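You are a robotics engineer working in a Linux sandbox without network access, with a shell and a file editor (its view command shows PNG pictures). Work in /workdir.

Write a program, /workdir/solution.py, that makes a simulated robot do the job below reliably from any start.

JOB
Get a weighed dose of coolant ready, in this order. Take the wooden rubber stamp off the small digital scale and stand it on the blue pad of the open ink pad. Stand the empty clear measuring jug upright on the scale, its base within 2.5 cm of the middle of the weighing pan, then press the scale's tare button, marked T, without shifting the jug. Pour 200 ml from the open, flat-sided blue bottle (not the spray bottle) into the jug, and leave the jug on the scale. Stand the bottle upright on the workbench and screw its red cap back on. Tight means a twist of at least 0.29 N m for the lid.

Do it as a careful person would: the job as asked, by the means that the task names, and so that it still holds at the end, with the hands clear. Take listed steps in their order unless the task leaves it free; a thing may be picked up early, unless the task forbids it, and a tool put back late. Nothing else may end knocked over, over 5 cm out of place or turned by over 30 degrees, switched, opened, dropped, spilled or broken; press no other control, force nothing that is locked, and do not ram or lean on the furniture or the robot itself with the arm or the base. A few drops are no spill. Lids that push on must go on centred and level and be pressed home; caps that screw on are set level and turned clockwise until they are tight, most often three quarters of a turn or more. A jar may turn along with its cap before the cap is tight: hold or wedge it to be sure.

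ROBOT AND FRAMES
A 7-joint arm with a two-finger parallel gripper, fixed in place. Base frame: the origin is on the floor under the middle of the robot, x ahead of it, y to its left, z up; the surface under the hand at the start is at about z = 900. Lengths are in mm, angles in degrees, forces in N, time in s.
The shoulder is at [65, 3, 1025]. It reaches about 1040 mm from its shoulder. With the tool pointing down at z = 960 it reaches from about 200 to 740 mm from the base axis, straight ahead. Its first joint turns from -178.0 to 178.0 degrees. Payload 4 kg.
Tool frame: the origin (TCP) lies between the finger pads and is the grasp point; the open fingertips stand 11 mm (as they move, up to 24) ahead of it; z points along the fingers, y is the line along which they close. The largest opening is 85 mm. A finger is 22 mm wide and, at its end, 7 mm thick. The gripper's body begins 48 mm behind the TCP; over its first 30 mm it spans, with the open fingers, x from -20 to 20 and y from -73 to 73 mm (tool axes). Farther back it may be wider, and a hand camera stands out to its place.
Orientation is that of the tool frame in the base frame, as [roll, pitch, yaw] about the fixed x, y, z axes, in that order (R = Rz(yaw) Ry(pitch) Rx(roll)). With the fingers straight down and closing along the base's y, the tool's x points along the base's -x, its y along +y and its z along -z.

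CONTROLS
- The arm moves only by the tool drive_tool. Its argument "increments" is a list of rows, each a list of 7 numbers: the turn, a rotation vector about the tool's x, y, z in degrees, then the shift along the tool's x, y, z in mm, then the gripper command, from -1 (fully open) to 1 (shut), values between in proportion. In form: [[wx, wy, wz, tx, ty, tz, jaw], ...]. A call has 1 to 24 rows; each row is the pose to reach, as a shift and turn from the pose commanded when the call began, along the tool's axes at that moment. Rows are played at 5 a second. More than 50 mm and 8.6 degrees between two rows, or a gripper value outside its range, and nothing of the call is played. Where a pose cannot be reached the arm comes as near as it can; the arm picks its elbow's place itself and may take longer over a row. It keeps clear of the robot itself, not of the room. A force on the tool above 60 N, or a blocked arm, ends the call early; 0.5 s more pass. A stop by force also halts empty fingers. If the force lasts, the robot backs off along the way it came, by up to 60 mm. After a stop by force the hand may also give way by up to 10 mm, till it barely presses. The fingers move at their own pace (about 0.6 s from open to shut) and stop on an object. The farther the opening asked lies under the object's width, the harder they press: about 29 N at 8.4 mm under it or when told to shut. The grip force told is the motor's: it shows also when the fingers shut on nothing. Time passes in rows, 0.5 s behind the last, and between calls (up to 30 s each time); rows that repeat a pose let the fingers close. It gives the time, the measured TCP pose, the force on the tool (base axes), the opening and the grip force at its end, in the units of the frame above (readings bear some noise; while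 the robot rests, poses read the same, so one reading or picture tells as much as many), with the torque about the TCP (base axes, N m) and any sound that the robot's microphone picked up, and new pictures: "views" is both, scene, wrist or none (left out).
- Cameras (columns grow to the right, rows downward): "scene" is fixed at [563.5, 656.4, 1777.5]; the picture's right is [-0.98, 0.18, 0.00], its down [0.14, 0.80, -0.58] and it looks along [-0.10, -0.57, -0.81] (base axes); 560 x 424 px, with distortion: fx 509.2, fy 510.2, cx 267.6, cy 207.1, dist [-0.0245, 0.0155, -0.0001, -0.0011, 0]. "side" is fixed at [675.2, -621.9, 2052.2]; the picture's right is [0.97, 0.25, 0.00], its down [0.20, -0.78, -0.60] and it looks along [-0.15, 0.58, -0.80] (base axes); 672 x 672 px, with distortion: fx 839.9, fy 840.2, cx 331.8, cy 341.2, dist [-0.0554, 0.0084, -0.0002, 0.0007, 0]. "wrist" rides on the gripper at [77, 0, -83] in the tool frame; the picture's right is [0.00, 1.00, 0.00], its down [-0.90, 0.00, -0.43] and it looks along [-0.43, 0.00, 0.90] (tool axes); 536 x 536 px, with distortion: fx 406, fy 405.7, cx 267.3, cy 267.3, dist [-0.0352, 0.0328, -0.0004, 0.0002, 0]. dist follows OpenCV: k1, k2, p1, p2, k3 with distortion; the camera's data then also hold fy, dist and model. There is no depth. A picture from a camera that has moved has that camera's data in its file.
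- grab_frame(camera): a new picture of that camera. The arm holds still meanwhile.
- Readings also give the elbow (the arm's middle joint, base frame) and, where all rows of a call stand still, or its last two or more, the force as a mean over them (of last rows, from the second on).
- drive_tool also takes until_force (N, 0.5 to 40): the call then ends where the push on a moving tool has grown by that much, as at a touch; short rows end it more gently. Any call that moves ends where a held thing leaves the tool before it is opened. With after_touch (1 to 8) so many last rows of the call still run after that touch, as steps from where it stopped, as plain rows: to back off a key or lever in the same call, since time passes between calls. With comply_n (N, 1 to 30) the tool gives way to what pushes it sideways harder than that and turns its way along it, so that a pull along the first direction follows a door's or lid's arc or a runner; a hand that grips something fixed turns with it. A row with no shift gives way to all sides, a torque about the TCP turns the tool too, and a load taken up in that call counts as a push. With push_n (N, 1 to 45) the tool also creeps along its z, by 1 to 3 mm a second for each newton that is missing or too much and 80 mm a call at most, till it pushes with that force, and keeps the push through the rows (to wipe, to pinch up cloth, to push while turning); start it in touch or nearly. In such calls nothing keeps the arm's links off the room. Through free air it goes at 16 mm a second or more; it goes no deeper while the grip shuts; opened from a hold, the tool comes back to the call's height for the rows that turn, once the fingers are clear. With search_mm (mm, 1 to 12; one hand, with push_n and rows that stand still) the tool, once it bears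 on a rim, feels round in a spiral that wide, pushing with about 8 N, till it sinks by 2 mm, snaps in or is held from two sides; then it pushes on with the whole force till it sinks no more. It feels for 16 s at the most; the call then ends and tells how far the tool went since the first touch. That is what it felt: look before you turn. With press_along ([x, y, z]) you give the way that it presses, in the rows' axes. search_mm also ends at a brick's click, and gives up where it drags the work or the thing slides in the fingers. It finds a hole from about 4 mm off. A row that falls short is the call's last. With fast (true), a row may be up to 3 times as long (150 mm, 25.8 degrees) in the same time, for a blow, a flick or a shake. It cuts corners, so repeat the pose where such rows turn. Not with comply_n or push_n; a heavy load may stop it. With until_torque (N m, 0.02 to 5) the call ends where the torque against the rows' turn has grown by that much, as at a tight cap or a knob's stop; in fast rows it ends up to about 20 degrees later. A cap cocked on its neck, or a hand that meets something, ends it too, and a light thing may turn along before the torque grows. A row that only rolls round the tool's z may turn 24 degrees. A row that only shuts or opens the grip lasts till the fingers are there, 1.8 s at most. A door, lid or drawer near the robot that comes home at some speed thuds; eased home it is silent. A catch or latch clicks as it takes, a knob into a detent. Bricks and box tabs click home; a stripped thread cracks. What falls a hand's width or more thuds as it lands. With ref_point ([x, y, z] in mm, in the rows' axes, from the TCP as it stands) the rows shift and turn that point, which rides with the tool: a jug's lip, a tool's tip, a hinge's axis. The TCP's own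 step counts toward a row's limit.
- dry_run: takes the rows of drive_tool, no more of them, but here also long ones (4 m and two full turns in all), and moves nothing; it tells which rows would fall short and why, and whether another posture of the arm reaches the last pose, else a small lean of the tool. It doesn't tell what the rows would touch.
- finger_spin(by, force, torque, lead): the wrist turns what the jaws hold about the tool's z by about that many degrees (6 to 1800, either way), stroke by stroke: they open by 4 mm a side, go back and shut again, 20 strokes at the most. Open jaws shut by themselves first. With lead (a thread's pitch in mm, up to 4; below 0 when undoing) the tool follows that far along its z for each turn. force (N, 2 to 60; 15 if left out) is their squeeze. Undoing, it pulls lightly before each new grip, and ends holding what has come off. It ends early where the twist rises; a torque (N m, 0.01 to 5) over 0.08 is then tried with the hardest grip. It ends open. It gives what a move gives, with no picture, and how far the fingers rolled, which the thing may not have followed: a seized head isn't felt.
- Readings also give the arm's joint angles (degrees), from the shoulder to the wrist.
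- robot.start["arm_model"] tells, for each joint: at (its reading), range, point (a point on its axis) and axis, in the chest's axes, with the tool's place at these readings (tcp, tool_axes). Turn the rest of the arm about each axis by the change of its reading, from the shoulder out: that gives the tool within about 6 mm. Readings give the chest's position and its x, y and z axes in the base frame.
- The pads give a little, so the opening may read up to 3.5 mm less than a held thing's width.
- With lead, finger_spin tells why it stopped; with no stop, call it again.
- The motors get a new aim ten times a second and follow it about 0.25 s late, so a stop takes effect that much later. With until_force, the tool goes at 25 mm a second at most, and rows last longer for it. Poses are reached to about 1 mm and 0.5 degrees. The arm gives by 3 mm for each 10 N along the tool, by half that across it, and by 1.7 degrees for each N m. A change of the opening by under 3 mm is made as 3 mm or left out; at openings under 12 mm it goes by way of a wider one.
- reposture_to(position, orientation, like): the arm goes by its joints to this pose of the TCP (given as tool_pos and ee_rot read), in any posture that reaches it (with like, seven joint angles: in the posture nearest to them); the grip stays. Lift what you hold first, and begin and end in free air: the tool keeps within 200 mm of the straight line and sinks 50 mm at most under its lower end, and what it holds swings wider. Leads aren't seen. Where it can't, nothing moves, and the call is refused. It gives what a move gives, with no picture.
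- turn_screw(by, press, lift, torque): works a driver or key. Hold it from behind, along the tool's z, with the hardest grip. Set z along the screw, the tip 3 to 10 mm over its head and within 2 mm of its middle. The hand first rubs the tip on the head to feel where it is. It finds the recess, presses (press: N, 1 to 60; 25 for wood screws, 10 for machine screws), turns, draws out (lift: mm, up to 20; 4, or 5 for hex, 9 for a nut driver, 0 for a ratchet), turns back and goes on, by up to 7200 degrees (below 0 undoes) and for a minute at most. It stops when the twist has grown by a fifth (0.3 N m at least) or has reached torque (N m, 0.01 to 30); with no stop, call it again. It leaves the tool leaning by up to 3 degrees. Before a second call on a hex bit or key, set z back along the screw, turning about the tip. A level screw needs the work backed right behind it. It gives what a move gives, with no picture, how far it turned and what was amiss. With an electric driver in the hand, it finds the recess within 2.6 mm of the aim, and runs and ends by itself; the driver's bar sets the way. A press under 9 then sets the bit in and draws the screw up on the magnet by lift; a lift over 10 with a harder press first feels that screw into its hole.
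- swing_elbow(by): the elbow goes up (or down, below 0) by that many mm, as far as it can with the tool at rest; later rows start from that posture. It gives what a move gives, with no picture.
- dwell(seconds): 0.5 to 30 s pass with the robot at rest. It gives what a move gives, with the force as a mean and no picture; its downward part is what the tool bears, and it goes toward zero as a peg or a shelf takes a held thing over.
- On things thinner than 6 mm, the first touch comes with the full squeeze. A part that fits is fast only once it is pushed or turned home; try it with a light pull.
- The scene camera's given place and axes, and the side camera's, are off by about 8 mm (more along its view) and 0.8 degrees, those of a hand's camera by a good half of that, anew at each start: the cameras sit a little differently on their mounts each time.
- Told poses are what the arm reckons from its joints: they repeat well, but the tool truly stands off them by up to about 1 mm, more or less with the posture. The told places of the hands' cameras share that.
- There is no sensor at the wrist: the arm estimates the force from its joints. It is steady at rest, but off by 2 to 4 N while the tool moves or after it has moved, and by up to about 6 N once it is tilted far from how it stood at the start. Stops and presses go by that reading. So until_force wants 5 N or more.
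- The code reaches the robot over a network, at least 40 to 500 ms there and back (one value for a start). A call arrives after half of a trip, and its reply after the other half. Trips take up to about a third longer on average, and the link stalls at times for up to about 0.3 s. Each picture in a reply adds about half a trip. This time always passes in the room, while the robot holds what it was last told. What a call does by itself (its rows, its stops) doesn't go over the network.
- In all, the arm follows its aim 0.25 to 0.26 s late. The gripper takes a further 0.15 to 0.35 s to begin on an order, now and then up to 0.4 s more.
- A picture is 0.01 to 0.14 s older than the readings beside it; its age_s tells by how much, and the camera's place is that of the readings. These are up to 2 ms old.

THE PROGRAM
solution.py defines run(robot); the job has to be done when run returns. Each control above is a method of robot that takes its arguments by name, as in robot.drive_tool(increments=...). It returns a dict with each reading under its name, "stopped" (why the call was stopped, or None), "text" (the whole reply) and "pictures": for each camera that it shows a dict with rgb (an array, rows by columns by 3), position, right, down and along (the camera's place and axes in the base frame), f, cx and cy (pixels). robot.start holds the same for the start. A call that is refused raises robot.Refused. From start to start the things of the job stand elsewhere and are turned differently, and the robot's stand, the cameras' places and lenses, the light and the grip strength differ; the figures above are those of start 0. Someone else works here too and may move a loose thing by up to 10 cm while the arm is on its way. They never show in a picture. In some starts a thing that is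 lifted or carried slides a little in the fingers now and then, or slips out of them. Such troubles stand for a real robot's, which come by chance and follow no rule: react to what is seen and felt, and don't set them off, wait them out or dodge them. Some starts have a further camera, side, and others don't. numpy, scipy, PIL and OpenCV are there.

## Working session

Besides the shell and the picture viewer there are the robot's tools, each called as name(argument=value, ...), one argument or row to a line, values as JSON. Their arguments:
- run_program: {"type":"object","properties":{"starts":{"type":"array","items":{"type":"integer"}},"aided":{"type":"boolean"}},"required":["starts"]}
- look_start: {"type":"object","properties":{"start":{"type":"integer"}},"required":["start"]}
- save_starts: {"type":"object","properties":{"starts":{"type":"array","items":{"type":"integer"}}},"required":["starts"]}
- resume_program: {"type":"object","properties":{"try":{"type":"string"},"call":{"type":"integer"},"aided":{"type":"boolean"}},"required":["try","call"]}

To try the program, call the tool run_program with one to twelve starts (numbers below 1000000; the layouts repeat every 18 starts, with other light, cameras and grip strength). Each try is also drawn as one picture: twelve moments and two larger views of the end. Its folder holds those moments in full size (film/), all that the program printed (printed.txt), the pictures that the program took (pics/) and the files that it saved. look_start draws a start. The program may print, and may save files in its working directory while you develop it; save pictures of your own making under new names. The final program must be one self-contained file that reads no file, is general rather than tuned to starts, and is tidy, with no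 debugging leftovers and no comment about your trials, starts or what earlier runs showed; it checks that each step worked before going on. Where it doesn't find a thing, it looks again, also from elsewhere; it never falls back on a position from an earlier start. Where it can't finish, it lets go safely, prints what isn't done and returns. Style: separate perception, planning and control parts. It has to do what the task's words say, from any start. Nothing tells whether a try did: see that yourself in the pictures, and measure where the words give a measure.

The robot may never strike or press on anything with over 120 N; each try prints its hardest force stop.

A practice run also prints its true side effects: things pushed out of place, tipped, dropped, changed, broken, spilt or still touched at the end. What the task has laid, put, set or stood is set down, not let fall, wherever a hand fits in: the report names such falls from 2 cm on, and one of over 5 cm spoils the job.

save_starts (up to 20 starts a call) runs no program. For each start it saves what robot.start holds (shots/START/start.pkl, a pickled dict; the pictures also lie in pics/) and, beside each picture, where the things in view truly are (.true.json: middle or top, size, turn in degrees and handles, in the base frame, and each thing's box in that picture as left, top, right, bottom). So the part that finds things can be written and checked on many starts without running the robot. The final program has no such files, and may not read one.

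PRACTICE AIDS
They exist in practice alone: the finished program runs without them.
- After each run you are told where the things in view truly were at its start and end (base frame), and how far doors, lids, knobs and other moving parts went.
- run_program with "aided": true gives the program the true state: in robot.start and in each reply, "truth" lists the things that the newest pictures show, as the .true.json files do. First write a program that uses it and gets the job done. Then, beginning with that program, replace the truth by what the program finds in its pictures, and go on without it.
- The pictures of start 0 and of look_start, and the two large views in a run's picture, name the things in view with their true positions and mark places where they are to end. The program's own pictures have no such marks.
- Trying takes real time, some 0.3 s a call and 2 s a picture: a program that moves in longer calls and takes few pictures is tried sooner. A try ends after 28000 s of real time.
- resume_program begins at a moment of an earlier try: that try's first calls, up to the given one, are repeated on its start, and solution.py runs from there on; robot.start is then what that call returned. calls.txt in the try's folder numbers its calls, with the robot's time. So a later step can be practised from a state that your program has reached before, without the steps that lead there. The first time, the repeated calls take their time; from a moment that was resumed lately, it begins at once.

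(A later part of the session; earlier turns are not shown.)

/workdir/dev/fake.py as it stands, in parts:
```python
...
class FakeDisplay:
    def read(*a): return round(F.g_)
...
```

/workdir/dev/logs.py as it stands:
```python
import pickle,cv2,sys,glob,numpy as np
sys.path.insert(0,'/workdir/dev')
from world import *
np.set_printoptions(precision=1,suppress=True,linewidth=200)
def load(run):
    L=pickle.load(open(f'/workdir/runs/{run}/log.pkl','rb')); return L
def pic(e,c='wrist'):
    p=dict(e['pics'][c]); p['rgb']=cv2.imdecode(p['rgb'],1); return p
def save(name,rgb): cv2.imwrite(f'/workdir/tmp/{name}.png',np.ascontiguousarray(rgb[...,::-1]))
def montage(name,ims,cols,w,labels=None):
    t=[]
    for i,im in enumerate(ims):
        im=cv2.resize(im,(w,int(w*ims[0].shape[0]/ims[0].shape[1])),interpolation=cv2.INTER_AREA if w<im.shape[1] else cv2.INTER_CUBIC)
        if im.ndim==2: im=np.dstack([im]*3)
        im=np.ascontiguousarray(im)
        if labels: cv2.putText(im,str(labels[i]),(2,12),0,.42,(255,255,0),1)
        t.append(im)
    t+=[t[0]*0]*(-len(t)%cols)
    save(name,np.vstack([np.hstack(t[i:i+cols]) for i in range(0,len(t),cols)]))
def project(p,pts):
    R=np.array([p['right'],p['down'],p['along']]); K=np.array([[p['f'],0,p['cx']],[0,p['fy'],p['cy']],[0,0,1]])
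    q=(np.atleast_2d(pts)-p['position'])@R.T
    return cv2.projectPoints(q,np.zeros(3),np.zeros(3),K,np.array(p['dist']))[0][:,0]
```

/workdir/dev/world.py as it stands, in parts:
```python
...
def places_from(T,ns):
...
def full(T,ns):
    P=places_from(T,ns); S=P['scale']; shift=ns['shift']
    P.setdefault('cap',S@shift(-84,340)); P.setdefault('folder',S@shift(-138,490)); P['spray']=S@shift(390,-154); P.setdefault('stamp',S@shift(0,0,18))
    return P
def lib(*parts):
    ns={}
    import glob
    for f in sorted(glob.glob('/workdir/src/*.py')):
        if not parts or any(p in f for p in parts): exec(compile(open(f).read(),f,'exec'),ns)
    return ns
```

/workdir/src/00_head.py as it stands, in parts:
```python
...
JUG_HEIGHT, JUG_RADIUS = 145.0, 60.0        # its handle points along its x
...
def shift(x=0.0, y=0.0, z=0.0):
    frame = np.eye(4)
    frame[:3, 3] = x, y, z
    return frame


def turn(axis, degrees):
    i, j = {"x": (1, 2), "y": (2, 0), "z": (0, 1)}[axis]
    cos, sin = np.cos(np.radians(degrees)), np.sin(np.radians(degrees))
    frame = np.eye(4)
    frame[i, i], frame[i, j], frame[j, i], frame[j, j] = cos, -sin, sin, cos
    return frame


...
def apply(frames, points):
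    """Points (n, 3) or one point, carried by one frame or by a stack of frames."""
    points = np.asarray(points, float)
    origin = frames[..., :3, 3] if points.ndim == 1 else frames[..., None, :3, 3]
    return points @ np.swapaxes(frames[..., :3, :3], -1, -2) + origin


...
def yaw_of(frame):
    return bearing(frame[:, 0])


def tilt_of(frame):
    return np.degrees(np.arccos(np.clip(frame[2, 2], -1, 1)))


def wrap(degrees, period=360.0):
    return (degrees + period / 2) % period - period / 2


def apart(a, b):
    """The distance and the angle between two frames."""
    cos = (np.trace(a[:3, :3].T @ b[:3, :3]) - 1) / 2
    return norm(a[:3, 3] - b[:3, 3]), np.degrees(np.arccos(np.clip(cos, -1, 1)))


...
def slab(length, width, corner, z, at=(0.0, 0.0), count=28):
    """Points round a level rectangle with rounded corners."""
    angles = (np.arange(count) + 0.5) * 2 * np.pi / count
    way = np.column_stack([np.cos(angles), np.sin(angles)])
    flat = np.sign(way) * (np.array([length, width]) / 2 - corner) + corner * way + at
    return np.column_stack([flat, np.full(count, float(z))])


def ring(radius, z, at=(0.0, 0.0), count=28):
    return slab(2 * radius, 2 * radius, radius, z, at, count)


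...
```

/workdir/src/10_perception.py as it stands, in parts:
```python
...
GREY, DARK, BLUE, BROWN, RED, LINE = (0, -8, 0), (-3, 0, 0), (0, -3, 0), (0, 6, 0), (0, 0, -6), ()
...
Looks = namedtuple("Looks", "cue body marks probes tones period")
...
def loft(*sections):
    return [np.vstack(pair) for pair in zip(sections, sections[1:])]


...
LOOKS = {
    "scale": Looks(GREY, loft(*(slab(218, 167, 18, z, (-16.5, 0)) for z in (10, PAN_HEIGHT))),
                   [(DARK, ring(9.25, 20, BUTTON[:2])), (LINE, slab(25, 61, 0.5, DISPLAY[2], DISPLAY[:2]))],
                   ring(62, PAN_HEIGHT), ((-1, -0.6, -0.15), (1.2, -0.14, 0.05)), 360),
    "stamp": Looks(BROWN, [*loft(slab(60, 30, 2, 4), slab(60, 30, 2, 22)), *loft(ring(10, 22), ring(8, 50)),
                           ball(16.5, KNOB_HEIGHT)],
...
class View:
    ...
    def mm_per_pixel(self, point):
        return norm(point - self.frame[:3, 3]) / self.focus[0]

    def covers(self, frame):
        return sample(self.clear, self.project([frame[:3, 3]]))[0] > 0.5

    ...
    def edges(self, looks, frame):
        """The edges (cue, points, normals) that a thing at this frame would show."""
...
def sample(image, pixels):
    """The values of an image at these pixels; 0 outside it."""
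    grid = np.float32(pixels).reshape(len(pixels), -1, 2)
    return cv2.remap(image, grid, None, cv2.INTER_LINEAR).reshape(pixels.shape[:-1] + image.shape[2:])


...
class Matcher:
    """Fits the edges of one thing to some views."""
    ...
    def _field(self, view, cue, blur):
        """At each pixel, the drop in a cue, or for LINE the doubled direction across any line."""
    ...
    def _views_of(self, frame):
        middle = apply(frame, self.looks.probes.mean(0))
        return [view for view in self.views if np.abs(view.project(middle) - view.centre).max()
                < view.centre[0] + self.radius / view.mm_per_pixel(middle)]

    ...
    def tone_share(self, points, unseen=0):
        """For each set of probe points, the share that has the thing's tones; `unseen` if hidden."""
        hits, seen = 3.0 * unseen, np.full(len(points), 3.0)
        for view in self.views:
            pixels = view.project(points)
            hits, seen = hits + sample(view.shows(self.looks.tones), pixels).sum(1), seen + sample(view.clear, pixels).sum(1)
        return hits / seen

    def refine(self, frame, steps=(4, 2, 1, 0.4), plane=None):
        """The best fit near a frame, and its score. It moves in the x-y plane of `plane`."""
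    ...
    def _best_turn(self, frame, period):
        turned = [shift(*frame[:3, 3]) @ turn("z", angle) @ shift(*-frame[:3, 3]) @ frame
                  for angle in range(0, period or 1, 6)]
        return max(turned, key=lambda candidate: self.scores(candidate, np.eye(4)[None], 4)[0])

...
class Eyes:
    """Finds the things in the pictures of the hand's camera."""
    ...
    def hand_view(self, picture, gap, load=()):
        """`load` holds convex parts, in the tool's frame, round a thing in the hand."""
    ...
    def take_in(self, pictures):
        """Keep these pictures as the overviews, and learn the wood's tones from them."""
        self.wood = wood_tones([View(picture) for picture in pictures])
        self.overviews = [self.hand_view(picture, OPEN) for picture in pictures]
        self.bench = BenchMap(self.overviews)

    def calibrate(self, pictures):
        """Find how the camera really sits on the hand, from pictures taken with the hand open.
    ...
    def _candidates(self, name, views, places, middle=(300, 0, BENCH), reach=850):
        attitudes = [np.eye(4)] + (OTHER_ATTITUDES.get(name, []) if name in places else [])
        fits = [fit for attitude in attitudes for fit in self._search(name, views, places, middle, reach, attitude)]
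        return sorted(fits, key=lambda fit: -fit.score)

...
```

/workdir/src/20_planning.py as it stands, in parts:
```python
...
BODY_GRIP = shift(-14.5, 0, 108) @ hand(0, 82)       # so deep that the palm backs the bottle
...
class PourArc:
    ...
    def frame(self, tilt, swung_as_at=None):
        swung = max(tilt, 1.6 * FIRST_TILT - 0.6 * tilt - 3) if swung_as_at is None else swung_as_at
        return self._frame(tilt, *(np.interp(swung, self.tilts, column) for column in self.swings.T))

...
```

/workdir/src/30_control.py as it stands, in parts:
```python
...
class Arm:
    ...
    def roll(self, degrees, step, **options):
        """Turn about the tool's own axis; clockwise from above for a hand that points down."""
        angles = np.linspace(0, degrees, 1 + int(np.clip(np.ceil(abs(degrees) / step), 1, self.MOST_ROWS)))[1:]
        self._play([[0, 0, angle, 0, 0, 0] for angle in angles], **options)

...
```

```bash
cd /workdir && cat > tmp/t30.py <<'E'
import sys,time; sys.path.insert(0,'/workdir/dev')
from logs import *
ns=lib(); globals().update({k:v for k,v in ns.items() if k not in('load',)})
def tool(p):
    t=shift(*p['tool_pos']); t[:3,:3]=Rotation.from_euler('xyz',p['ee_rot'],degrees=True).as_matrix(); return t
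for r in sys.argv[1:]:
    L=load(r); print(r); o=None
    for i,e in enumerate(L):
        if e['where'].startswith('pour/') and 'restand' not in e['where'] and 'come_up' not in e['where']:
            t=e['T']['coolant bottle']; B=tool(e['rep'])@inv(BODY_GRIP); rel=apply(inv(B),t['centre'])-[0,0,111.5]
            cur=np.append(rel,tilt_of(B)-t['tilt'])
            if o is None or np.abs(cur-o).max()>1.6:
                print(' ',i,e['where'][5:],'rel',rel,'tilt',round(tilt_of(B)),t['tilt'],'c',t['centre'],t['foot_top_z'][0]); o=cur
E
python tmp/t30.py 019_start9 019_start15 019_start2 019_start18 019_start13
```

```text
019_start9
  87 take/feel/drive rel [16.3  0.9 -6.7] tilt 0 0 c [292.0, 360.0, 1011.0] 900.0
  88 take/feel/drive rel [ 1.2 -0.1 -0.5] tilt 0 0 c [292.0, 360.0, 1011.0] 900.0
  98 pour/hold_still rel [ 1.8  0.6 -0.8] tilt 50 40 c [312.0, 290.0, 1110.0] 982.0
  169 go_back/repose rel [ 2.8  0.1 -1. ] tilt 0 11 c [293.0, 360.0, 1120.0] 999.0
  172 go_back/set_down/release/grip/hold_still rel [30.4 -1.  -7.2] tilt 0 0 c [319.0, 352.0, 1011.0] 900.0
  173 go_back/move/drive rel [44.3  0.5 -7. ] tilt 0 0 c [319.0, 352.0, 1011.0] 900.0
  174 go_back/move/drive rel [  58.6    0.4 -105.2] tilt 2 0 c [319.0, 352.0, 1011.0] 900.0
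  175 go_back/move/drive rel [ 148.5   -0.5 -127. ] tilt 24 0 c [319.0, 352.0, 1011.0] 900.0
019_start15
  112 take/feel/drive rel [14.9  0.8 -6.8] tilt 0 0 c [445.0, 101.0, 1011.0] 900.0
  113 take/feel/drive rel [-0.2  1.4 -0.7] tilt 0 0 c [445.0, 101.0, 1011.0] 900.0
  117 follow/repose rel [-1.8 -0.3 -7.7] tilt 24 22 c [594.0, 341.0, 1600.0] 1472.0
  118 follow/repose/move/drive rel [-1.2 -0.  -8.1] tilt 11 13 c [712.0, 117.0, 1306.0] 1185.0
  127 pour/drive rel [-0.3 -0.4 -7.8] tilt 52 51 c [552.0, 48.0, 1107.0] 988.0
  135 pour/drive rel [-0.5 -0.7 -7.3] tilt 63 61 c [524.0, 36.0, 1112.0] 1001.0
  145 pour/drive rel [ 0.6 -0.8 -7.7] tilt 77 73 c [501.0, 6.0, 1124.0] 1031.0
  191 go_back/swing_to/glide/drive rel [  1.5  -0.6 -11.2] tilt 25 19 c [520.0, 45.0, 1098.0] 971.0
  192 go_back/repose rel [  1.7  -0.5 -12.4] tilt 11 10 c [714.0, 118.0, 1303.0] 1188.0
  193 go_back/repose/move/drive rel [  1.   -0.3 -12.2] tilt 24 30 c [595.0, 343.0, 1595.0] 1466.0
  194 go_back/repose rel [  1.2   0.7 -11.5] tilt 17 15 c [646.0, 216.0, 1258.0] 1140.0
  195 go_back/repose rel [  0.8   0.7 -12.2] tilt 0 6 c [446.0, 101.0, 1110.0] 993.0
  199 go_back/set_down/release/grip/hold_still rel [  8.8   0.1 -15.8] tilt 0 0 c [446.0, 110.0, 1011.0] 900.0
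  200 go_back/move/drive rel [24.3 -0.6 -6.3] tilt 0 0 c [446.0, 110.0, 1011.0] 900.0
  201 go_back/move/drive rel [  36.7    0.3 -105.4] tilt 2 0 c [446.0, 110.0, 1011.0] 900.0
  202 go_back/move/drive rel [ 131.7   -1.1 -134.4] tilt 24 0 c [446.0, 110.0, 1011.0] 900.0
019_start2
  71 take/feel/drive rel [14.9 -0.4 -6.4] tilt 1 0 c [287.0, -205.0, 1011.0] 900.0
  72 take/feel/drive rel [-1.9 -0.6 -1.4] tilt 0 0 c [287.0, -205.0, 1011.0] 900.0
  73 take/grip/hold_still rel [-2.  -0.1  0.3] tilt 0 0 c [287.0, -205.0, 1012.0] 900.0
  75 follow/repose rel [ -0.4  -0.1 -11.1] tilt 25 23 c [294.0, -274.0, 1099.0] 972.0
  133 go_back/repose rel [ -0.7   0.3 -10.7] tilt 1 1 c [288.0, -206.0, 1111.0] 998.0
  134 go_back/set_down/move/drive rel [ -0.3  -0.5 -11.2] tilt 1 3 c [285.0, -207.0, 1028.0] 914.0
  137 go_back/set_down/release/grip/hold_still rel [  3.7   0.5 -13.2] tilt 0 0 c [285.0, -211.0, 1011.0] 900.0
  138 go_back/move/drive rel [21.5  0.3 -5.9] tilt 0 0 c [285.0, -211.0, 1011.0] 900.0
  139 go_back/move/drive rel [  33.6    0.6 -106.1] tilt 2 0 c [285.0, -211.0, 1011.0] 900.0
  140 go_back/move/drive rel [ 127.5   -1.8 -135.7] tilt 24 0 c [285.0, -211.0, 1011.0] 900.0
019_start18
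  87 take/feel/drive rel [16.5 -0.3 -5.7] tilt 0 0 c [456.0, 176.0, 1011.0] 900.0
  88 take/feel/drive rel [ 0.7  1.3 -0.6] tilt 0 0 c [456.0, 176.0, 1011.0] 900.0
  100 pour/drive rel [ 1.4  0.2 -0.4] tilt 53 51 c [469.0, 40.0, 1110.0] 990.0
  144 go_back/repose rel [ 1.3  0.7 -0.6] tilt 0 3 c [456.0, 176.0, 1120.0] 1006.0
  147 go_back/set_down/release/grip/hold_still rel [ 5.1  1.  -2.5] tilt 0 0 c [459.0, 173.0, 1011.0] 900.0
  148 go_back/move/drive rel [21.4 -0.5 -5.8] tilt 0 0 c [459.0, 173.0, 1011.0] 900.0
  149 go_back/move/drive rel [  32.2    1.6 -107.1] tilt 2 0 c [459.0, 173.0, 1011.0] 900.0
  150 go_back/move/drive rel [ 128.9    1.8 -135.4] tilt 24 0 c [459.0, 173.0, 1011.0] 900.0
019_start13
  91 take/feel/drive rel [16.5 -0.4 -6.1] tilt 0 0 c [417.0, 380.0, 1011.0] 900.0
  92 take/feel/drive rel [ 0.3 -0.7 -0.6] tilt 0 0 c [417.0, 380.0, 1011.0] 900.0
  155 go_back/move/drive rel [19.6  0.3 -6.3] tilt 0 0 c [419.0, 380.0, 1011.0] 900.0
  156 go_back/move/drive rel [  31.9   -0.2 -105.8] tilt 2 0 c [419.0, 380.0, 1011.0] 900.0
  157 go_back/move/drive rel [ 124.3   -0.9 -138.3] tilt 24 0 c [419.0, 380.0, 1011.0] 900.0
```

```bash
cd /workdir && cat > tmp/t31.py <<'E'
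import sys,time; sys.path.insert(0,'/workdir/dev')
from logs import *
ns=lib(); globals().update({k:v for k,v in ns.items() if k not in('load',)})
L=load('019_start28'); pics=[pic(e) for e in L[:80] if 'survey' in e['where'] and 'wrist' in e['pics']][:8]
e=L[30]; P=e['places']; T=full(L[-1]['T'],ns)
ey=Eyes(); ey.calibrate(pics[:5]); print([(round(f.score,2),apply(inv(T['folder']),f.frame[:3,3]).round()) for f in ey._candidates('folder',ey.overviews,{})])
ey.calibrate(pics); print([(round(f.score,2),apply(inv(T['folder']),f.frame[:3,3]).round()) for f in ey._candidates('folder',ey.overviews,{})])
ims=[]
for p,v in zip(pics,ey.overviews):
    im=p['rgb'].copy()
    for F,c in((P['folder'],(255,255,0)),(T['folder'],(0,255,0))):
        for cue,pts,n in v.edges(LOOKS['folder'],F):
            for q in v.project(pts): cv2.circle(im,tuple(np.clip(q,-999,999).astype(int).tolist()),1,c,-1)
    ims.append(im)
montage('m',ims[:2]+ims[3:5]+ims[6:],3,400)
E
python tmp/t31.py
```

```text
[(np.float64(0.67), array([ -1., -27.,   0.])), (np.float64(0.42), array([  32., -136.,    0.])), (np.float64(0.25), array([  42., -147.,    0.]))]
[(np.float64(0.66), array([  0., -32.,   0.])), (np.float64(0.41), array([  32., -137.,    0.])), (np.float64(0.21), array([  46., -145.,    0.]))]
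```

View /workdir/tmp/m.png

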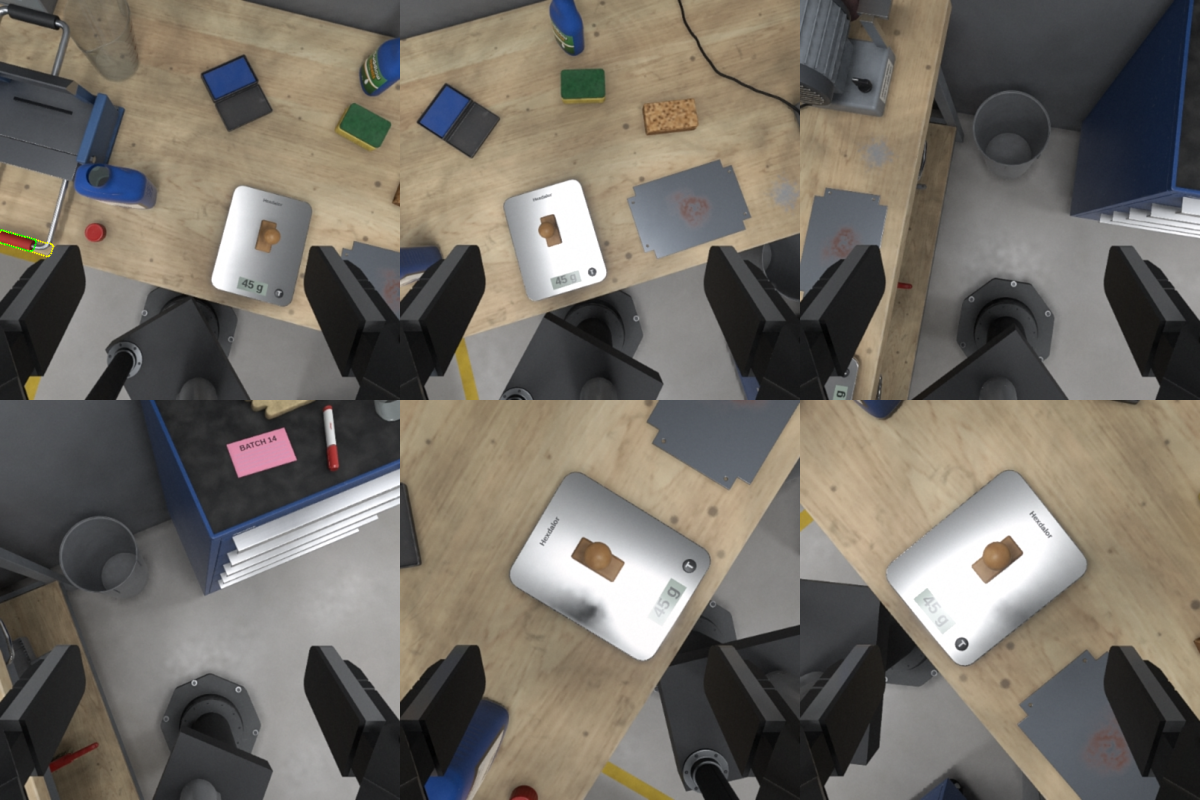

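```bash
cd /workdir && for s in 8 13 14 15; do echo == $s; grep -B2 "^## confirm.*} {" runs/019_start$s/trace.txt | cut -c1-200; done; python - <<'E'
import sys; sys.path.insert(0,'dev')
from logs import *
for s in (8,13,15):
  L=load(f'019_start{s}'); o=None
  for i,e in enumerate(L):
    t=e['T'].get('measuring jug')
    if t!=o: print(s,i,e['where'],t['centre'],t['yaw'],t['tilt'],t['foot_top_z'][0],e['rep']['tool_pos'])
    o=t
E
```

```text
== 8
54 tare/come_up/travel/follow/repose 114.7 repost p[621.3, -203.6, 1053.5] F[2.2, 0.2, -0.5] Mz0.09 gap 0.0/30.9 q[-24, 43, 0, 42, -7, 96, -24]  miss 0
55 tare/come_up/confirm/look       picture wrist
## confirm {'jug': 30.1, 'scale': 0.9} {'jug'}
--
190 put_cap_on/travel/follow/repose 349.5 repost p[501.2, 131.9, 1180.8] F[1.8, 0.4, 0.2] Mz-0.04 gap 39.2/43.4 q[2, 23, -26, 54, 10, 104, 158]  miss 0
191 put_cap_on/confirm/look       picture wrist
## confirm {'jug': 0.8, 'bottle': 1.6} {'jug'}
== 13
49 move_jug/transfer/withdraw/move/drive 103.8 drive_ p[363.5, 201.7, 1127.5] F[0.6, -0.5, -2.3] Mz0.02 gap 42.0/0.1 q[74, 4, 23, 92, 22, 84, -83] 
50 move_jug/transfer/confirm/look       picture wrist
## confirm {'jug': 13.4} {'jug'}
== 14
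28 move_stamp/transfer/advance/move/drive 64.2 drive_ p[539.0, -415.5, 1048.3] F[-1.0, -0.3, 1.1] Mz-0.07 gap 30.8/20.5 q[-42, 37, -1, 54, -1, 76, 4] 
29 move_stamp/transfer/confirm/look       picture wrist
## confirm {'scale': 2.0, 'pad': 4.1} {'scale'}
== 15
56 tare/come_up/travel/follow/repose 104.1 repost p[582.8, -180.4, 1052.2] F[1.4, 0.8, 1.1] Mz-0.05 gap 0.0/15.2 q[-26, 36, 0, 56, -12, 90, 19]  miss 0
57 tare/come_up/confirm/look       picture wrist
## confirm {'scale': 0.6, 'jug': 62.8} {'jug'}
--
287 tighten_cap/go_back/rise_to/move/drive 479.7 drive_ p[447.9, 110.1, 1180.7] F[1.2, -1.0, 0.6] Mz-0.23 gap 85.3/0.1 q[-8, 15, -36, 67, 9, 100, 146] 
288 tighten_cap/confirm/look       picture wrist
## confirm {'cap': 1.0, 'jug': 2.6} {'jug'}
8 0  [716.0, 324.0, 972.0] 45.0 0 900.0 [369.8, 242.4, 1256.1]
8 42 move_jug/transfer/take/grip/hold_still [716.0, 327.0, 973.0] 47.0 1 899.0 [664.2, 355.4, 1035.9]
8 43 move_jug/transfer/take/move/drive [715.0, 328.0, 1029.0] 48.0 1 955.0 [662.9, 356.2, 1090.9]
8 44 move_jug/transfer/advance/move/drive [671.0, -64.0, 1037.0] 48.0 1 962.0 [619.0, -36.6, 1099.2]
8 45 move_jug/transfer/confirm/look [671.0, -64.0, 1037.0] 48.0 1 962.0 [619.0, -36.6, 1099.2]
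8 46 move_jug/transfer/set_down/move/drive [670.0, -63.0, 1019.0] 48.0 1 945.0 [617.6, -35.8, 1081.7]
8 47 move_jug/transfer/set_down/feel/drive [670.0, -63.0, 991.0] 48.0 1 918.0 [618.0, -35.5, 1053.9]
8 48 move_jug/transfer/set_down/release/grip/hold_still [671.0, -64.0, 990.0] 47.0 0 918.0 [618.2, -35.7, 1053.9]
8 54 tare/come_up/travel/follow/repose [641.0, -67.0, 990.0] 48.0 0 918.0 [621.3, -203.6, 1053.5]
8 65 move_jug/transfer/take/grip/hold_still [639.0, -66.0, 991.0] 48.0 0 918.0 [578.4, -52.1, 1053.5]
8 66 move_jug/transfer/take/move/drive [639.0, -66.0, 1027.0] 47.0 1 954.0 [578.1, -52.5, 1090.5]
8 67 move_jug/transfer/advance/move/drive [673.0, -66.0, 1036.0] 29.0 1 962.0 [618.7, -34.8, 1099.0]
8 68 move_jug/transfer/confirm/look [673.0, -67.0, 1036.0] 29.0 1 963.0 [618.7, -34.8, 1099.0]
8 69 move_jug/transfer/set_down/move/drive [673.0, -66.0, 1019.0] 29.0 1 945.0 [619.6, -33.7, 1081.6]
8 70 move_jug/transfer/set_down/feel/drive [672.0, -66.0, 991.0] 29.0 0 918.0 [618.4, -33.6, 1053.5]
8 71 move_jug/transfer/set_down/release/grip/hold_still [672.0, -65.0, 990.0] 30.0 0 918.0 [618.4, -33.6, 1053.6]
13 0  [791.0, 291.0, 972.0] 0.0 0 900.0 [305.6, 343.3, 1255.8]
13 41 move_jug/transfer/take/grip/hold_still [793.0, 308.0, 973.0] 14.0 1 900.0 [719.0, 309.0, 1036.6]
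13 42 move_jug/transfer/take/move/drive [790.0, 297.0, 1022.0] 4.0 3 944.0 [718.9, 308.6, 1089.5]
13 43 move_jug/transfer/advance/move/drive [647.0, 67.0, 1032.0] -41.0 3 954.0 [605.2, 126.6, 1098.4]
13 44 move_jug/transfer/advance/move/drive [377.0, 111.0, 1031.0] -86.0 3 952.0 [388.8, 181.7, 1097.7]
13 45 move_jug/transfer/confirm/look [378.0, 111.0, 1031.0] -86.0 3 952.0 [388.8, 181.7, 1097.7]
13 46 move_jug/transfer/set_down/move/drive [377.0, 110.0, 1015.0] -86.0 3 937.0 [388.4, 182.0, 1081.2]
13 47 move_jug/transfer/set_down/feel/drive [375.0, 109.0, 990.0] -87.0 0 918.0 [389.6, 181.9, 1054.2]
13 48 move_jug/transfer/set_down/release/grip/hold_still [374.0, 109.0, 990.0] -87.0 0 918.0 [388.7, 180.6, 1054.1]
13 101 pour/swing_to/glide/drive [373.0, 106.0, 990.0] -86.0 0 918.0 [386.2, 241.2, 1120.0]
15 0  [514.0, 285.0, 972.0] 45.0 0 900.0 [374.9, -31.7, 1256.0]
15 41 move_jug/transfer/take/grip/hold_still [514.0, 283.0, 973.0] 45.0 1 900.0 [530.9, 222.8, 1036.2]
15 42 move_jug/transfer/take/move/drive [514.0, 284.0, 982.0] 44.0 2 906.0 [530.5, 222.7, 1045.1]
15 43 move_jug/transfer/advance/move/drive [548.0, 247.0, 974.0] 43.0 1 900.0 [565.9, 186.3, 1045.5]
15 44 move_jug/transfer/advance/move/drive [547.0, 246.0, 1018.0] 42.0 1 944.0 [564.9, 186.0, 1090.5]
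15 45 move_jug/transfer/advance/move/drive [638.0, -30.0, 1026.0] 42.0 1 952.0 [655.3, -90.4, 1097.7]
15 47 move_jug/transfer/set_down/move/drive [636.0, -31.0, 1010.0] 42.0 1 936.0 [653.6, -91.5, 1083.1]
15 48 move_jug/transfer/set_down/feel/drive [637.0, -32.0, 991.0] 42.0 1 917.0 [654.1, -92.3, 1063.8]
15 49 move_jug/transfer/set_down/feel/drive [637.0, -32.0, 991.0] 42.0 1 917.0 [653.5, -92.3, 1063.4]
15 50 move_jug/transfer/set_down/release/grip/hold_still [637.0, -31.0, 990.0] 43.0 0 918.0 [654.4, -91.7, 1063.5]
15 55 tare/come_up/travel/follow/repose [606.0, -77.0, 990.0] 43.0 0 918.0 [595.9, -164.9, 1126.8]
15 56 tare/come_up/travel/follow/repose [601.0, -83.0, 990.0] 43.0 0 918.0 [582.8, -180.4, 1052.2]
15 58 locate/visit/grip/hold_still [605.0, -56.0, 990.0] 43.0 0 918.0 [582.9, -179.7, 1052.1]
15 59 locate/visit/travel/follow/repose [606.0, -54.0, 990.0] 43.0 0 918.0 [560.5, -35.9, 1289.8]
15 67 move_jug/transfer/take/grip/hold_still [608.0, -54.0, 991.0] 45.0 0 918.0 [558.3, -23.0, 1054.7]
15 68 move_jug/transfer/take/move/drive [607.0, -53.0, 1027.0] 45.0 0 954.0 [557.4, -22.5, 1090.8]
15 69 move_jug/transfer/advance/move/drive [634.0, -28.0, 1032.0] 50.0 0 959.0 [584.1, 1.1, 1099.1]
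15 70 move_jug/transfer/confirm/look [634.0, -28.0, 1032.0] 50.0 0 959.0 [584.1, 1.1, 1099.1]
15 71 move_jug/transfer/set_down/move/drive [633.0, -29.0, 1015.0] 49.0 1 941.0 [583.7, 0.4, 1082.2]
15 72 move_jug/transfer/set_down/feel/drive [634.0, -28.0, 991.0] 49.0 0 918.0 [583.6, 1.6, 1057.5]
15 73 move_jug/transfer/set_down/release/grip/hold_still [633.0, -28.0, 990.0] 49.0 0 918.0 [583.6, 1.6, 1057.5]
```

```bash
cd /workdir && cat > tmp/t32.py <<'E'
import sys,time; sys.path.insert(0,'/workdir/dev')
from logs import *
ns=lib(); globals().update({k:v for k,v in ns.items() if k not in('load',)})
out={}
for r in sys.argv[1:]:
    L=load(r); pics=[pic(e) for e in L[:80] if 'survey' in e['where'] and 'wrist' in e['pics']][:8]
    if len(pics)<8: continue
    ey=Eyes(); ey.calibrate(pics)
    i0=next((i for i,e in enumerate(L) if e['where'].startswith('move_stamp')),None)
    if i0 is None: continue
    T=full(L[i0]['T'],ns)
    rest=[(i,e['where'],e['pics']['wrist'],e['rep']['finger_gap'],places_from(e['T'],ns),e['places']) for i,e in enumerate(L) if i>i0 and 'wrist' in e['pics'] and 'pour/pour' not in e['where'] and ('look' in e['where'])]
    for x in rest: x[2]['rgb']=cv2.imencode('.png',cv2.imdecode(x[2]['rgb'],1))[1]
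    print(r,'survey yaw error',round(wrap(yaw_of(L[i0]['places']['jug'])-yaw_of(T['jug']))),len(rest))
    pickle.dump((pics,ey.mount,ey.wood,T,rest),open(f'/workdir/tmp/s_{r}.pkl','wb'))
E
python tmp/t32.py 019_start{2,8,9,11,12,13,14,15,18,19,21,28} 014_start{3,4,5,6,7,10,16,17}; df -h /workdir | tail -1
```

```text
019_start2 survey yaw error 1 26
019_start8 survey yaw error 0 41
019_start9 survey yaw error 0 31
019_start11 survey yaw error 2 29
019_start12 survey yaw error 102 29
019_start13 survey yaw error 91 30
019_start14 survey yaw error 0 34
019_start15 survey yaw error 1 41
019_start18 survey yaw error -1 29
019_start19 survey yaw error 1 29
019_start21 survey yaw error 1 36
019_start28 survey yaw error 43 40
/dev/vda        252G  5.4G   76G   7% /
```

```bash
cd /workdir && cat > tmp/t33.py <<'E'
import sys,time; sys.path.insert(0,'/workdir/dev')
from logs import *
ns=lib(); globals().update({k:v for k,v in ns.items() if k not in('load',)})
ims=[];lab=[]
for f in sorted(glob.glob('/workdir/tmp/s_019*.pkl')):
    pics,mount,wood,T,rest=pickle.load(open(f,'rb')); ey=Eyes(); ey.mount=mount; ey.take_in(pics); line=[]
    for i,w,p,gap,tr,pl in rest:
        p=dict(p,rgb=cv2.imdecode(p['rgb'],1)); v=ey.hand_view(p,gap)
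        if w.startswith(('move_jug','locate','tare')) and v.covers(tr['jug']):
            m=Matcher(LOOKS['jug'],[v]); fr,s=m.refine(tr['jug']); b,s2=m.refine(m._best_turn(fr,360))
            line.append(f"{w[:4]}{i}:{s:.2f}/{wrap(yaw_of(b)-yaw_of(tr['jug'])):.0f}/{apart(fr,tr['jug'])[0]:.0f}")
        if (f[-10:-4],i) in(('start8',191),('tart15',288),('tart14',29)):
            name='scale' if i==29 else 'jug'; m=Matcher(LOOKS[name],[v]); fr,s=m.refine(pl[name])
            c=ey._candidates(name,[v],pl,pl[name][:3,3],115)
            print(i,name,'at old',s,m.tone_share(apply(fr,m.looks.probes)[None],1),[(round(x.score,2),round(apart(x.frame,pl[name])[0]),x.good) for x in c])
            im=p['rgb'].copy()
            for F,col in((fr,(0,255,0)),(c[0].frame,(255,255,0))):
                for cue,pts,n in v.edges(LOOKS[name],F):
                    for q in v.project(pts): cv2.circle(im,tuple(np.clip(q,-999,999).astype(int).tolist()),1,col,-1)
            ims.append(im)
    print(f[-10:-4],*line)
montage('m',ims,3,430)
E
python tmp/t33.py
```

```text
tart11 move38:0.67/-166/2 move40:0.65/-164/3 move46:0.60/-149/2 move51:0.71/-169/2 tare56:0.52/-74/1 tare58:0.47/60/1 tare62:0.51/84/1
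tart12 move40:0.57/153/2 move42:0.66/38/3 move49:0.56/-155/1 move54:0.67/157/2 tare59:0.57/61/2 tare61:0.49/-171/2 tare65:0.54/87/2
tart13 move37:0.65/-119/2 move39:0.69/-37/2 move45:0.58/-31/2 move50:0.72/-121/1 loca53:0.82/-68/2
29 scale at old 0.33355185987347874 [1.] [(np.float64(0.33), 6, np.False_), (np.float64(0.33), 64, np.False_), (np.float64(0.31), 21, np.False_), (np.float64(0.24), 62, np.False_), (np.float64(0.16), 87, np.False_), (np.float64(0.13), 103, np.False_)]
tart14 loca41:0.60/87/1 move61:0.65/173/3 move63:0.65/-116/3 move70:0.62/-59/4 move75:0.62/-101/1 tare80:0.41/122/3 tare82:0.35/-105/2 tare86:0.40/-24/3
288 jug at old 0.30340595613971727 [1.] [(np.float64(0.34), 26, np.True_), (np.float64(0.32), 21, np.False_), (np.float64(0.24), 94, np.False_), (np.float64(0.24), 68, np.False_), (np.float64(0.23), 96, np.False_), (np.float64(0.23), 95, np.False_)]
tart15 move37:0.65/167/1 move39:0.65/72/1 move46:0.69/84/1 move52:0.76/167/0 tare57:0.52/33/2 loca60:0.78/1/1 move63:0.60/178/2 move65:0.56/-167/1 move70:0.60/97/1 move75:0.62/177/2 tare80:0.52/47/2 tare82:0.40/-95/1 tare86:0.49/-64/3 loca290:0.83/0/1
tart18 move37:0.60/-168/4 move39:0.66/-168/4 move46:0.60/79/3 move51:0.63/-179/3 tare56:0.62/54/2 tare58:0.60/-84/2 tare62:0.61/-62/2
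tart19 move36:0.65/-173/2 move38:0.67/-168/2 move43:0.59/113/1 move48:0.65/-173/2 tare53:0.60/-68/1 tare55:0.53/-151/1 tare59:0.61/0/1
start2 move36:0.63/0/2 move38:0.64/84/2 move46:0.51/-90/0 move51:0.64/-1/1 tare56:0.62/111/1 tare58:0.61/-128/0 tare62:0.62/20/1
tart21 move38:0.66/180/3 move40:0.61/-171/3 move45:0.65/-180/1 move50:0.64/-172/2 tare55:0.56/75/1 tare57:0.63/-171/1 tare61:0.55/50/2 loca76:0.57/-105/3
tart28 move38:0.56/-115/3 move52:0.59/-138/2 tare57:0.56/35/1 tare59:0.51/-126/1 tare63:0.59/83/1 loca195:0.72/-7/1 loca197:0.78/110/1 loca207:0.62/-102/1 loca209:0.59/-20/1 loca227:0.83/-4/1 loca229:0.85/89/0 loca241:0.56/-89/1
191 jug at old 0.3056013910164845 [1.] [(np.float64(0.39), 27, np.True_), (np.float64(0.39), 27, np.True_), (np.float64(0.38), 24, np.True_), (np.float64(0.38), 24, np.True_), (np.float64(0.23), 119, np.False_), (np.float64(0.16), 62, np.False_)]
start8 move38:0.58/179/1 move40:0.68/169/2 move45:0.51/-100/3 move50:0.59/175/1 tare55:0.48/-1/1 loca58:0.71/20/1 move61:0.62/-163/1 move63:0.61/-161/1 move68:0.68/-169/2 move73:0.66/-174/2 tare78:0.48/-179/1 tare80:0.40/-123/1 tare84:0.45/-9/1 loca204:0.88/-0/0 loca206:0.15/-130/3
start9 move36:0.55/-170/2 move38:0.56/72/0 move46:0.64/68/3 move51:0.71/176/4 tare56:0.61/100/3 tare58:0.52/-145/3 tare62:0.60/-42/3 loca180:0.61/176/5
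```

View /workdir/tmp/m.png

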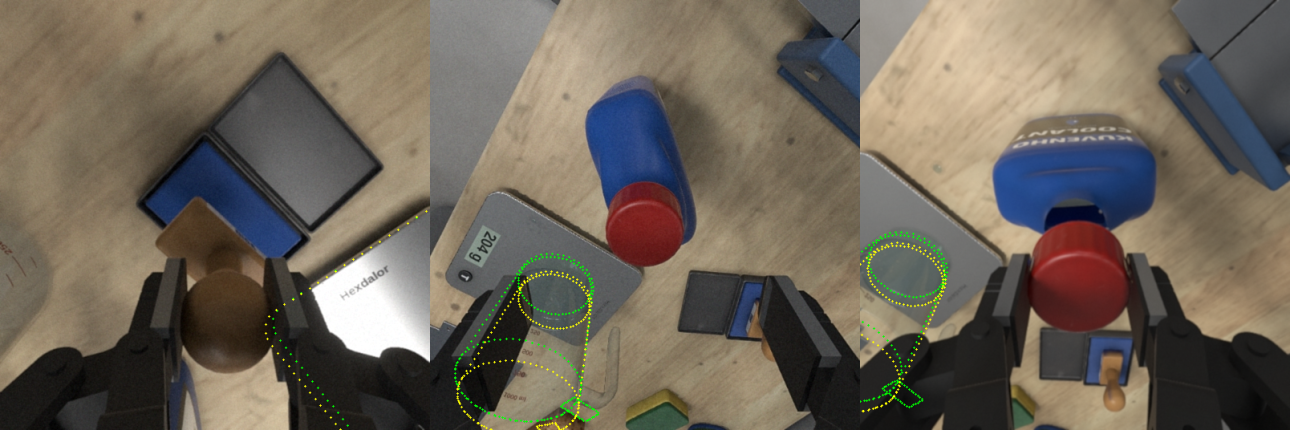

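```bash
cd /workdir && cat > tmp/t34.py <<'E'
import sys,time; sys.path.insert(0,'/workdir/dev')
from logs import *
ns=lib(); globals().update({k:v for k,v in ns.items() if k not in('load',)})
side=[];top=[];wall=[]
for f in sorted(glob.glob('/workdir/tmp/s_019*.pkl')):
    pics,mount,wood,T,rest=pickle.load(open(f,'rb')); ey=Eyes(); ey.mount=mount; ey.wood=wood
    for i,w,p,gap,tr,pl in rest:
        if not w.startswith(('move_jug','locate','tare','move_stamp')) or 'transfer/confirm' in w and gap<10: continue
        p=dict(p,rgb=cv2.imdecode(p['rgb'],1)); v=ey.hand_view(p,gap); J=tr['jug']
        c=apply(inv(J),v.frame[:3,3])-[85,0,80]
        if sample(v.clear,v.project(apply(J,[(95,0,130),(95,0,30),(60,0,130),(60,0,30)]))).min()<1: continue
        X,Z=np.meshgrid(np.arange(40,115,.4),np.arange(155,10,-.4))
        side.append((abs(c[1])/norm(c)/norm(c)**.5,sample(p['rgb'],v.project(apply(J,np.stack([X,0*X,Z],-1)))),c))
        X,Y=np.meshgrid(np.arange(-85,115,.6),np.arange(70,-70,-.6))
        top.append((abs(c[2])/norm(c),sample(p['rgb'],v.project(apply(J,np.stack([X,Y,0*X+np.where(X>62,133,145)],-1)))),c))
side.sort(key=lambda s:-s[0]); top.sort(key=lambda s:-s[0]); print([s[2].round() for s in side[:7]],[s[2].round() for s in top[:4]])
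A=np.hstack([s[1] for s in side[:7]]); B=np.hstack([s[1] for s in top[:4]]); w=min(A.shape[1],B.shape[1])
for z in range(20,150,20): cv2.putText(A,str(z),(0,int((155-z)/.4)+4),0,.4,(255,255,0))
save('m',np.vstack([A[:,:w],B[:,:w]]))
E
python tmp/t34.py
```

```text
[array([ -74., -125.,  236.]), array([-59., -85., 192.]), array([-52.,  81., 194.]), array([-93., -99., 218.]), array([ -6.,  66., 185.]), array([-57., -79., 198.]), array([-32.,  71., 193.])] [array([ -1., -78., 525.]), array([ 31., -73., 513.]), array([-63.,  13., 399.]), array([-75.,   3., 402.])]
```

View /workdir/tmp/m.png

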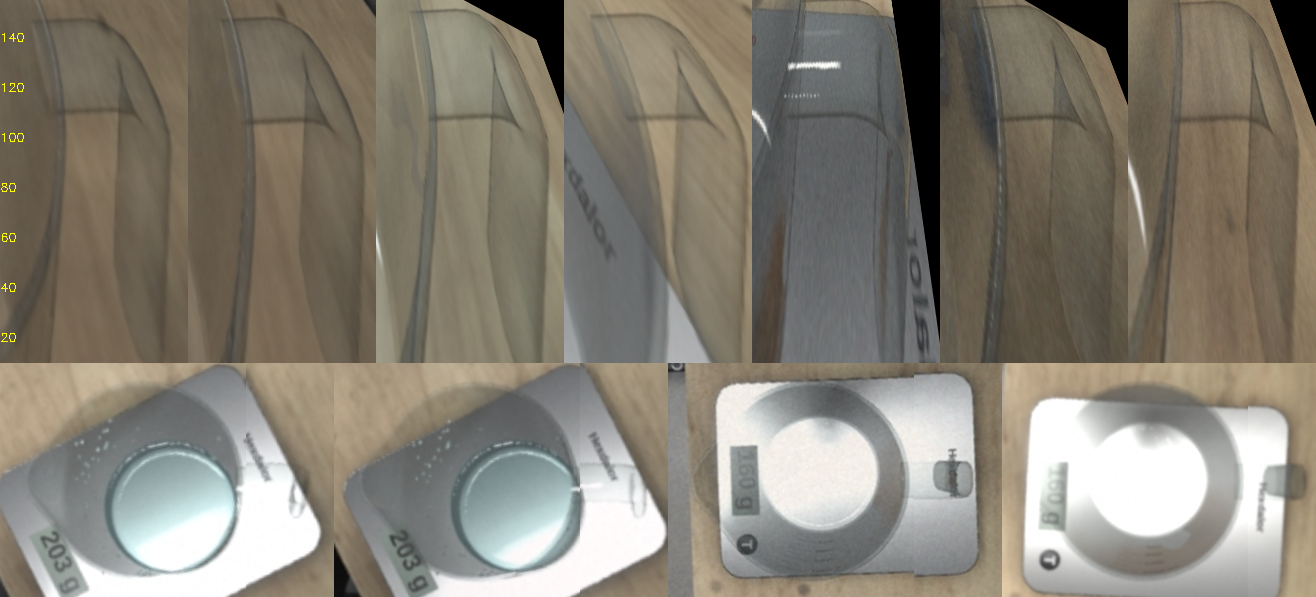

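```bash
cd /workdir && sed -n 155,178p src/10_perception.py; cat > tmp/t35.py <<'E'
import sys,time; sys.path.insert(0,'/workdir/dev')
from logs import *
ns=lib(); globals().update({k:v for k,v in ns.items() if k not in('load',)})
body=loft(ring(50, 0), ring(58.5, JUG_HEIGHT))
bar=loft(slab(34,20,2,125,(72,0)),slab(28,20,2,133,(69,0))); down=loft(slab(9,19,3,35,(93,0)),slab(9,19,3,115,(94,0)))
spout=[np.vstack([ring(20,120,(36,0)),ring(30,145,(30,0)),ring(8,145,(-65,0))*[-1,1,1]])*[-1,1,1]]
M={'bar':body+bar,'bar+down':body+bar+down,'all':body+bar+down+spout}
def yaws(name,views,J,th=0.15):
    m=Matcher(Looks(LINE,M[name],[],None,None,360),views); r=[]
    for a in range(0,360,6):
        t=0
        for v in m._views_of(J):
            for cue,pts,n in v.edges(m.looks,J@turn('z',a)):
                px=v.project(pts); x,y=n.T; ans=(sample(m._field(v,cue,1.0),px)*np.column_stack([x*x-y*y,2*x*y])).sum(1)
                t+=(sample(v.clear,px)*(ans-th)).sum()
        r.append(t)
    r=np.array(r); return r-np.median(r)
def marks(views,J):
    A=np.radians(np.arange(0,360,2.)); tot=0
    for v in views:
        g=v.tones[...,2]; hp=cv2.GaussianBlur(g,(0,0),4)-cv2.GaussianBlur(g,(0,0),1)
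        for z in (37.5,67.7,95.7,122):
            px=v.project(apply(J,ring(50+z*.065,z,count=180))); tot=tot+sample(v.clear,px)*np.clip(sample(hp,px),-.03,.03)
    tot=np.convolve(np.tile(tot,3),np.ones(19),'same')[180:360]
    r=np.roll(tot,-131)[::3]; return r-np.median(r)
def rep(r): 
    near=np.r_[r[:3],r[-2:]].max(); return (near,r[4:-3].max())
res={}
for f in sorted(glob.glob('/workdir/tmp/s_019*.pkl')):
    pics,mount,wood,T,rest=pickle.load(open(f,'rb')); ey=Eyes(); ey.mount=mount; ey.take_in(pics)
    sets=[('survey',ey.overviews,T['jug'])]
    for i,w,p,gap,tr,pl in rest:
        if w.startswith('move_jug/transfer/take') or w.startswith('locate'):
            v=ey.hand_view(dict(p,rgb=cv2.imdecode(p['rgb'],1)),gap)
            if v.covers(tr['jug']): sets.append((w[:4],[v],tr['jug']))
    for k,vs,J in sets:
        res.setdefault(k,[]).append({**{n:yaws(n,vs,J) for n in M},'marks':marks(vs,J)})
pickle.dump(res,open('/workdir/tmp/yaw.pkl','wb'))
for k,rs in res.items():
    for n in rs[0]: print(k,n,' '.join('%.0f/%.0f'%tuple(np.array(rep(r[n]))*(20 if n=='marks' else 1)) for r in rs))
E
python tmp/t35.py
```

```text
            self._fields[view, cue, blur] = field
        return self._fields[view, cue, blur]

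    def _views_of(self, frame):
        middle = apply(frame, self.looks.probes.mean(0))
        return [view for view in self.views if np.abs(view.project(middle) - view.centre).max()
                < view.centre[0] + self.radius / view.mm_per_pixel(middle)]

    def scores(self, frame, moves, step):
        """How well the edges fit, up to 1, after each of some small moves of a frame."""
        total, count = np.zeros(len(moves)), np.full(len(moves), 1.0)
        for view in self._views_of(frame):
            blur = 2.0 ** np.clip(np.round(np.log2(0.5 * step / view.mm_per_pixel(frame[:3, 3]))), 0, 3)
            for cue, points, normals in view.edges(self.looks, frame):
                pixels = view.project(apply(moves, points))
                x, y = normals.T
                facing = normals if cue else np.column_stack([x * x - y * y, 2 * x * y])
                answer = np.einsum("mni,ni->mn", sample(self._field(view, cue, blur), pixels), facing)
                seen = sample(view.clear, pixels)
                total += (seen * (answer / (1 + np.abs(answer)) if cue else answer)).sum(1)
                count += (0.92 * seen + 0.08).sum(1)
        return total / count

    def tone_share(self, points, unseen=0):Traceback (most recent call last):
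  File "/workdir/tmp/t35.py", line 37, in <module>
    res.setdefault(k,[]).append({**{n:yaws(n,vs,J) for n in M},'marks':marks(vs,J)})
                                      ~~~~^^^^^^^^
  File "/workdir/tmp/t35.py", line 12, in yaws
    for v in m._views_of(J):
             ~~~~~~~~~~~^^^
  File "/workdir/src/10_perception.py", line 159, in _views_of
    middle = apply(frame, self.looks.probes.mean(0))
                          ^^^^^^^^^^^^^^^^^^^^^^
AttributeError: 'NoneType' object has no attribute 'mean'
```

```bash
cd /workdir && sed -i 's/\[\],None,None,360/[],ring(35,70),None,360/' tmp/t35.py && python tmp/t35.py
```

```text
survey bar 32/15 20/14 9/15 39/16 39/19 15/10 36/13 21/17 35/14 3/8 30/14 10/8
survey bar+down 60/14 54/28 53/41 55/11 90/40 44/24 53/20 35/40 69/30 17/26 47/31 23/13
survey all 74/19 60/30 57/44 59/24 102/41 48/29 70/26 40/41 72/40 21/27 58/34 27/16
survey marks 11/11 10/7 7/6 14/8 19/18 18/13 6/7 7/6 2/4 -0/3 6/3 3/3
move bar 17/8 7/5 1/7 3/5 6/7 3/4 6/8 -7/3 11/9 1/8 11/8 11/6 6/9 3/6 16/7 3/5 13/10 4/3 14/14 14/5 18/6 15/8 7/6 8/8 3/4 4/8 4/8
move bar+down 31/10 27/8 15/10 21/11 13/13 6/9 10/11 -2/9 12/11 11/9 28/12 23/11 13/17 19/7 19/10 9/8 20/20 8/8 22/15 18/7 34/16 17/10 27/9 25/14 17/8 10/12 16/11
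move all 36/12 31/9 25/13 30/13 10/12 5/7 13/12 1/12 18/15 15/10 30/15 26/14 17/16 22/9 24/12 11/9 29/24 13/10 25/14 21/10 40/17 21/10 31/13 32/16 21/10 13/11 18/9
move marks 12/10 14/7 -0/3 2/3 6/7 0/2 12/9 11/7 8/8 1/7 5/3 -1/2 6/5 3/3 2/6 4/1 5/6 2/3 3/6 -1/4 -1/2 10/8 6/4 11/8 18/11 2/5 6/2
loca bar 7/8 0/1 9/4 6/15 4/9 5/5 -0/10 5/5 3/3 5/12 -4/9 2/2 4/6 13/12 0/0 3/8
loca bar+down 25/24 1/1 13/6 24/21 25/14 9/19 28/15 10/12 6/5 13/8 0/21 3/4 12/15 33/17 0/0 23/12
loca all 29/22 1/1 16/12 28/24 30/19 12/27 41/23 12/9 8/6 16/16 12/24 6/7 14/16 37/19 0/0 25/11
loca marks -1/2 1/2 2/2 2/2 0/3 6/2 1/6 -2/2 -1/3 1/4 0/7 0/3 1/2 3/3 0/1 10/6
```

```bash
cd /workdir && cat > tmp/t36.py <<'E'
exec(open('/workdir/tmp/t35.py').read().split('res={}')[0])
ims=[];lab=[]
for s in (2,28,12,13,9):
    pics,mount,wood,T,rest=pickle.load(open(f'/workdir/tmp/s_019_start{s}.pkl','rb')); ey=Eyes(); ey.mount=mount; ey.take_in(pics); J=T['jug']; n=0
    for p,v in list(zip(pics,ey.overviews))[::-1]:
        c=v.project([apply(J,(15,0,90))])[0]
        if (c>10).all() and (c<526).all() and n<2:
            n+=1; k=3*v.mm_per_pixel(J[:3,3])/2.2; A=np.array([[k,0,160-k*c[0]],[0,k,160-k*c[1]]]); im=cv2.warpAffine(p['rgb'],A,(320,320),flags=cv2.INTER_CUBIC)
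            im=np.clip((im.astype(float)-np.median(p['rgb'][:200]))*2+128,0,255).astype(np.uint8)
            for cue,pts,_ in v.edges(Looks(LINE,M['all'],[],None,None,360),J):
                for q in v.project(pts): q=A@[*q,1]; cv2.circle(im,tuple(np.clip(q,-999,999).round().astype(int).tolist()),0,(255,0,0),-1)
            ims.append(im); lab.append(s)
montage('m',ims,4,320,lab)
E
python tmp/t36.py
```

```text
(no output)
```

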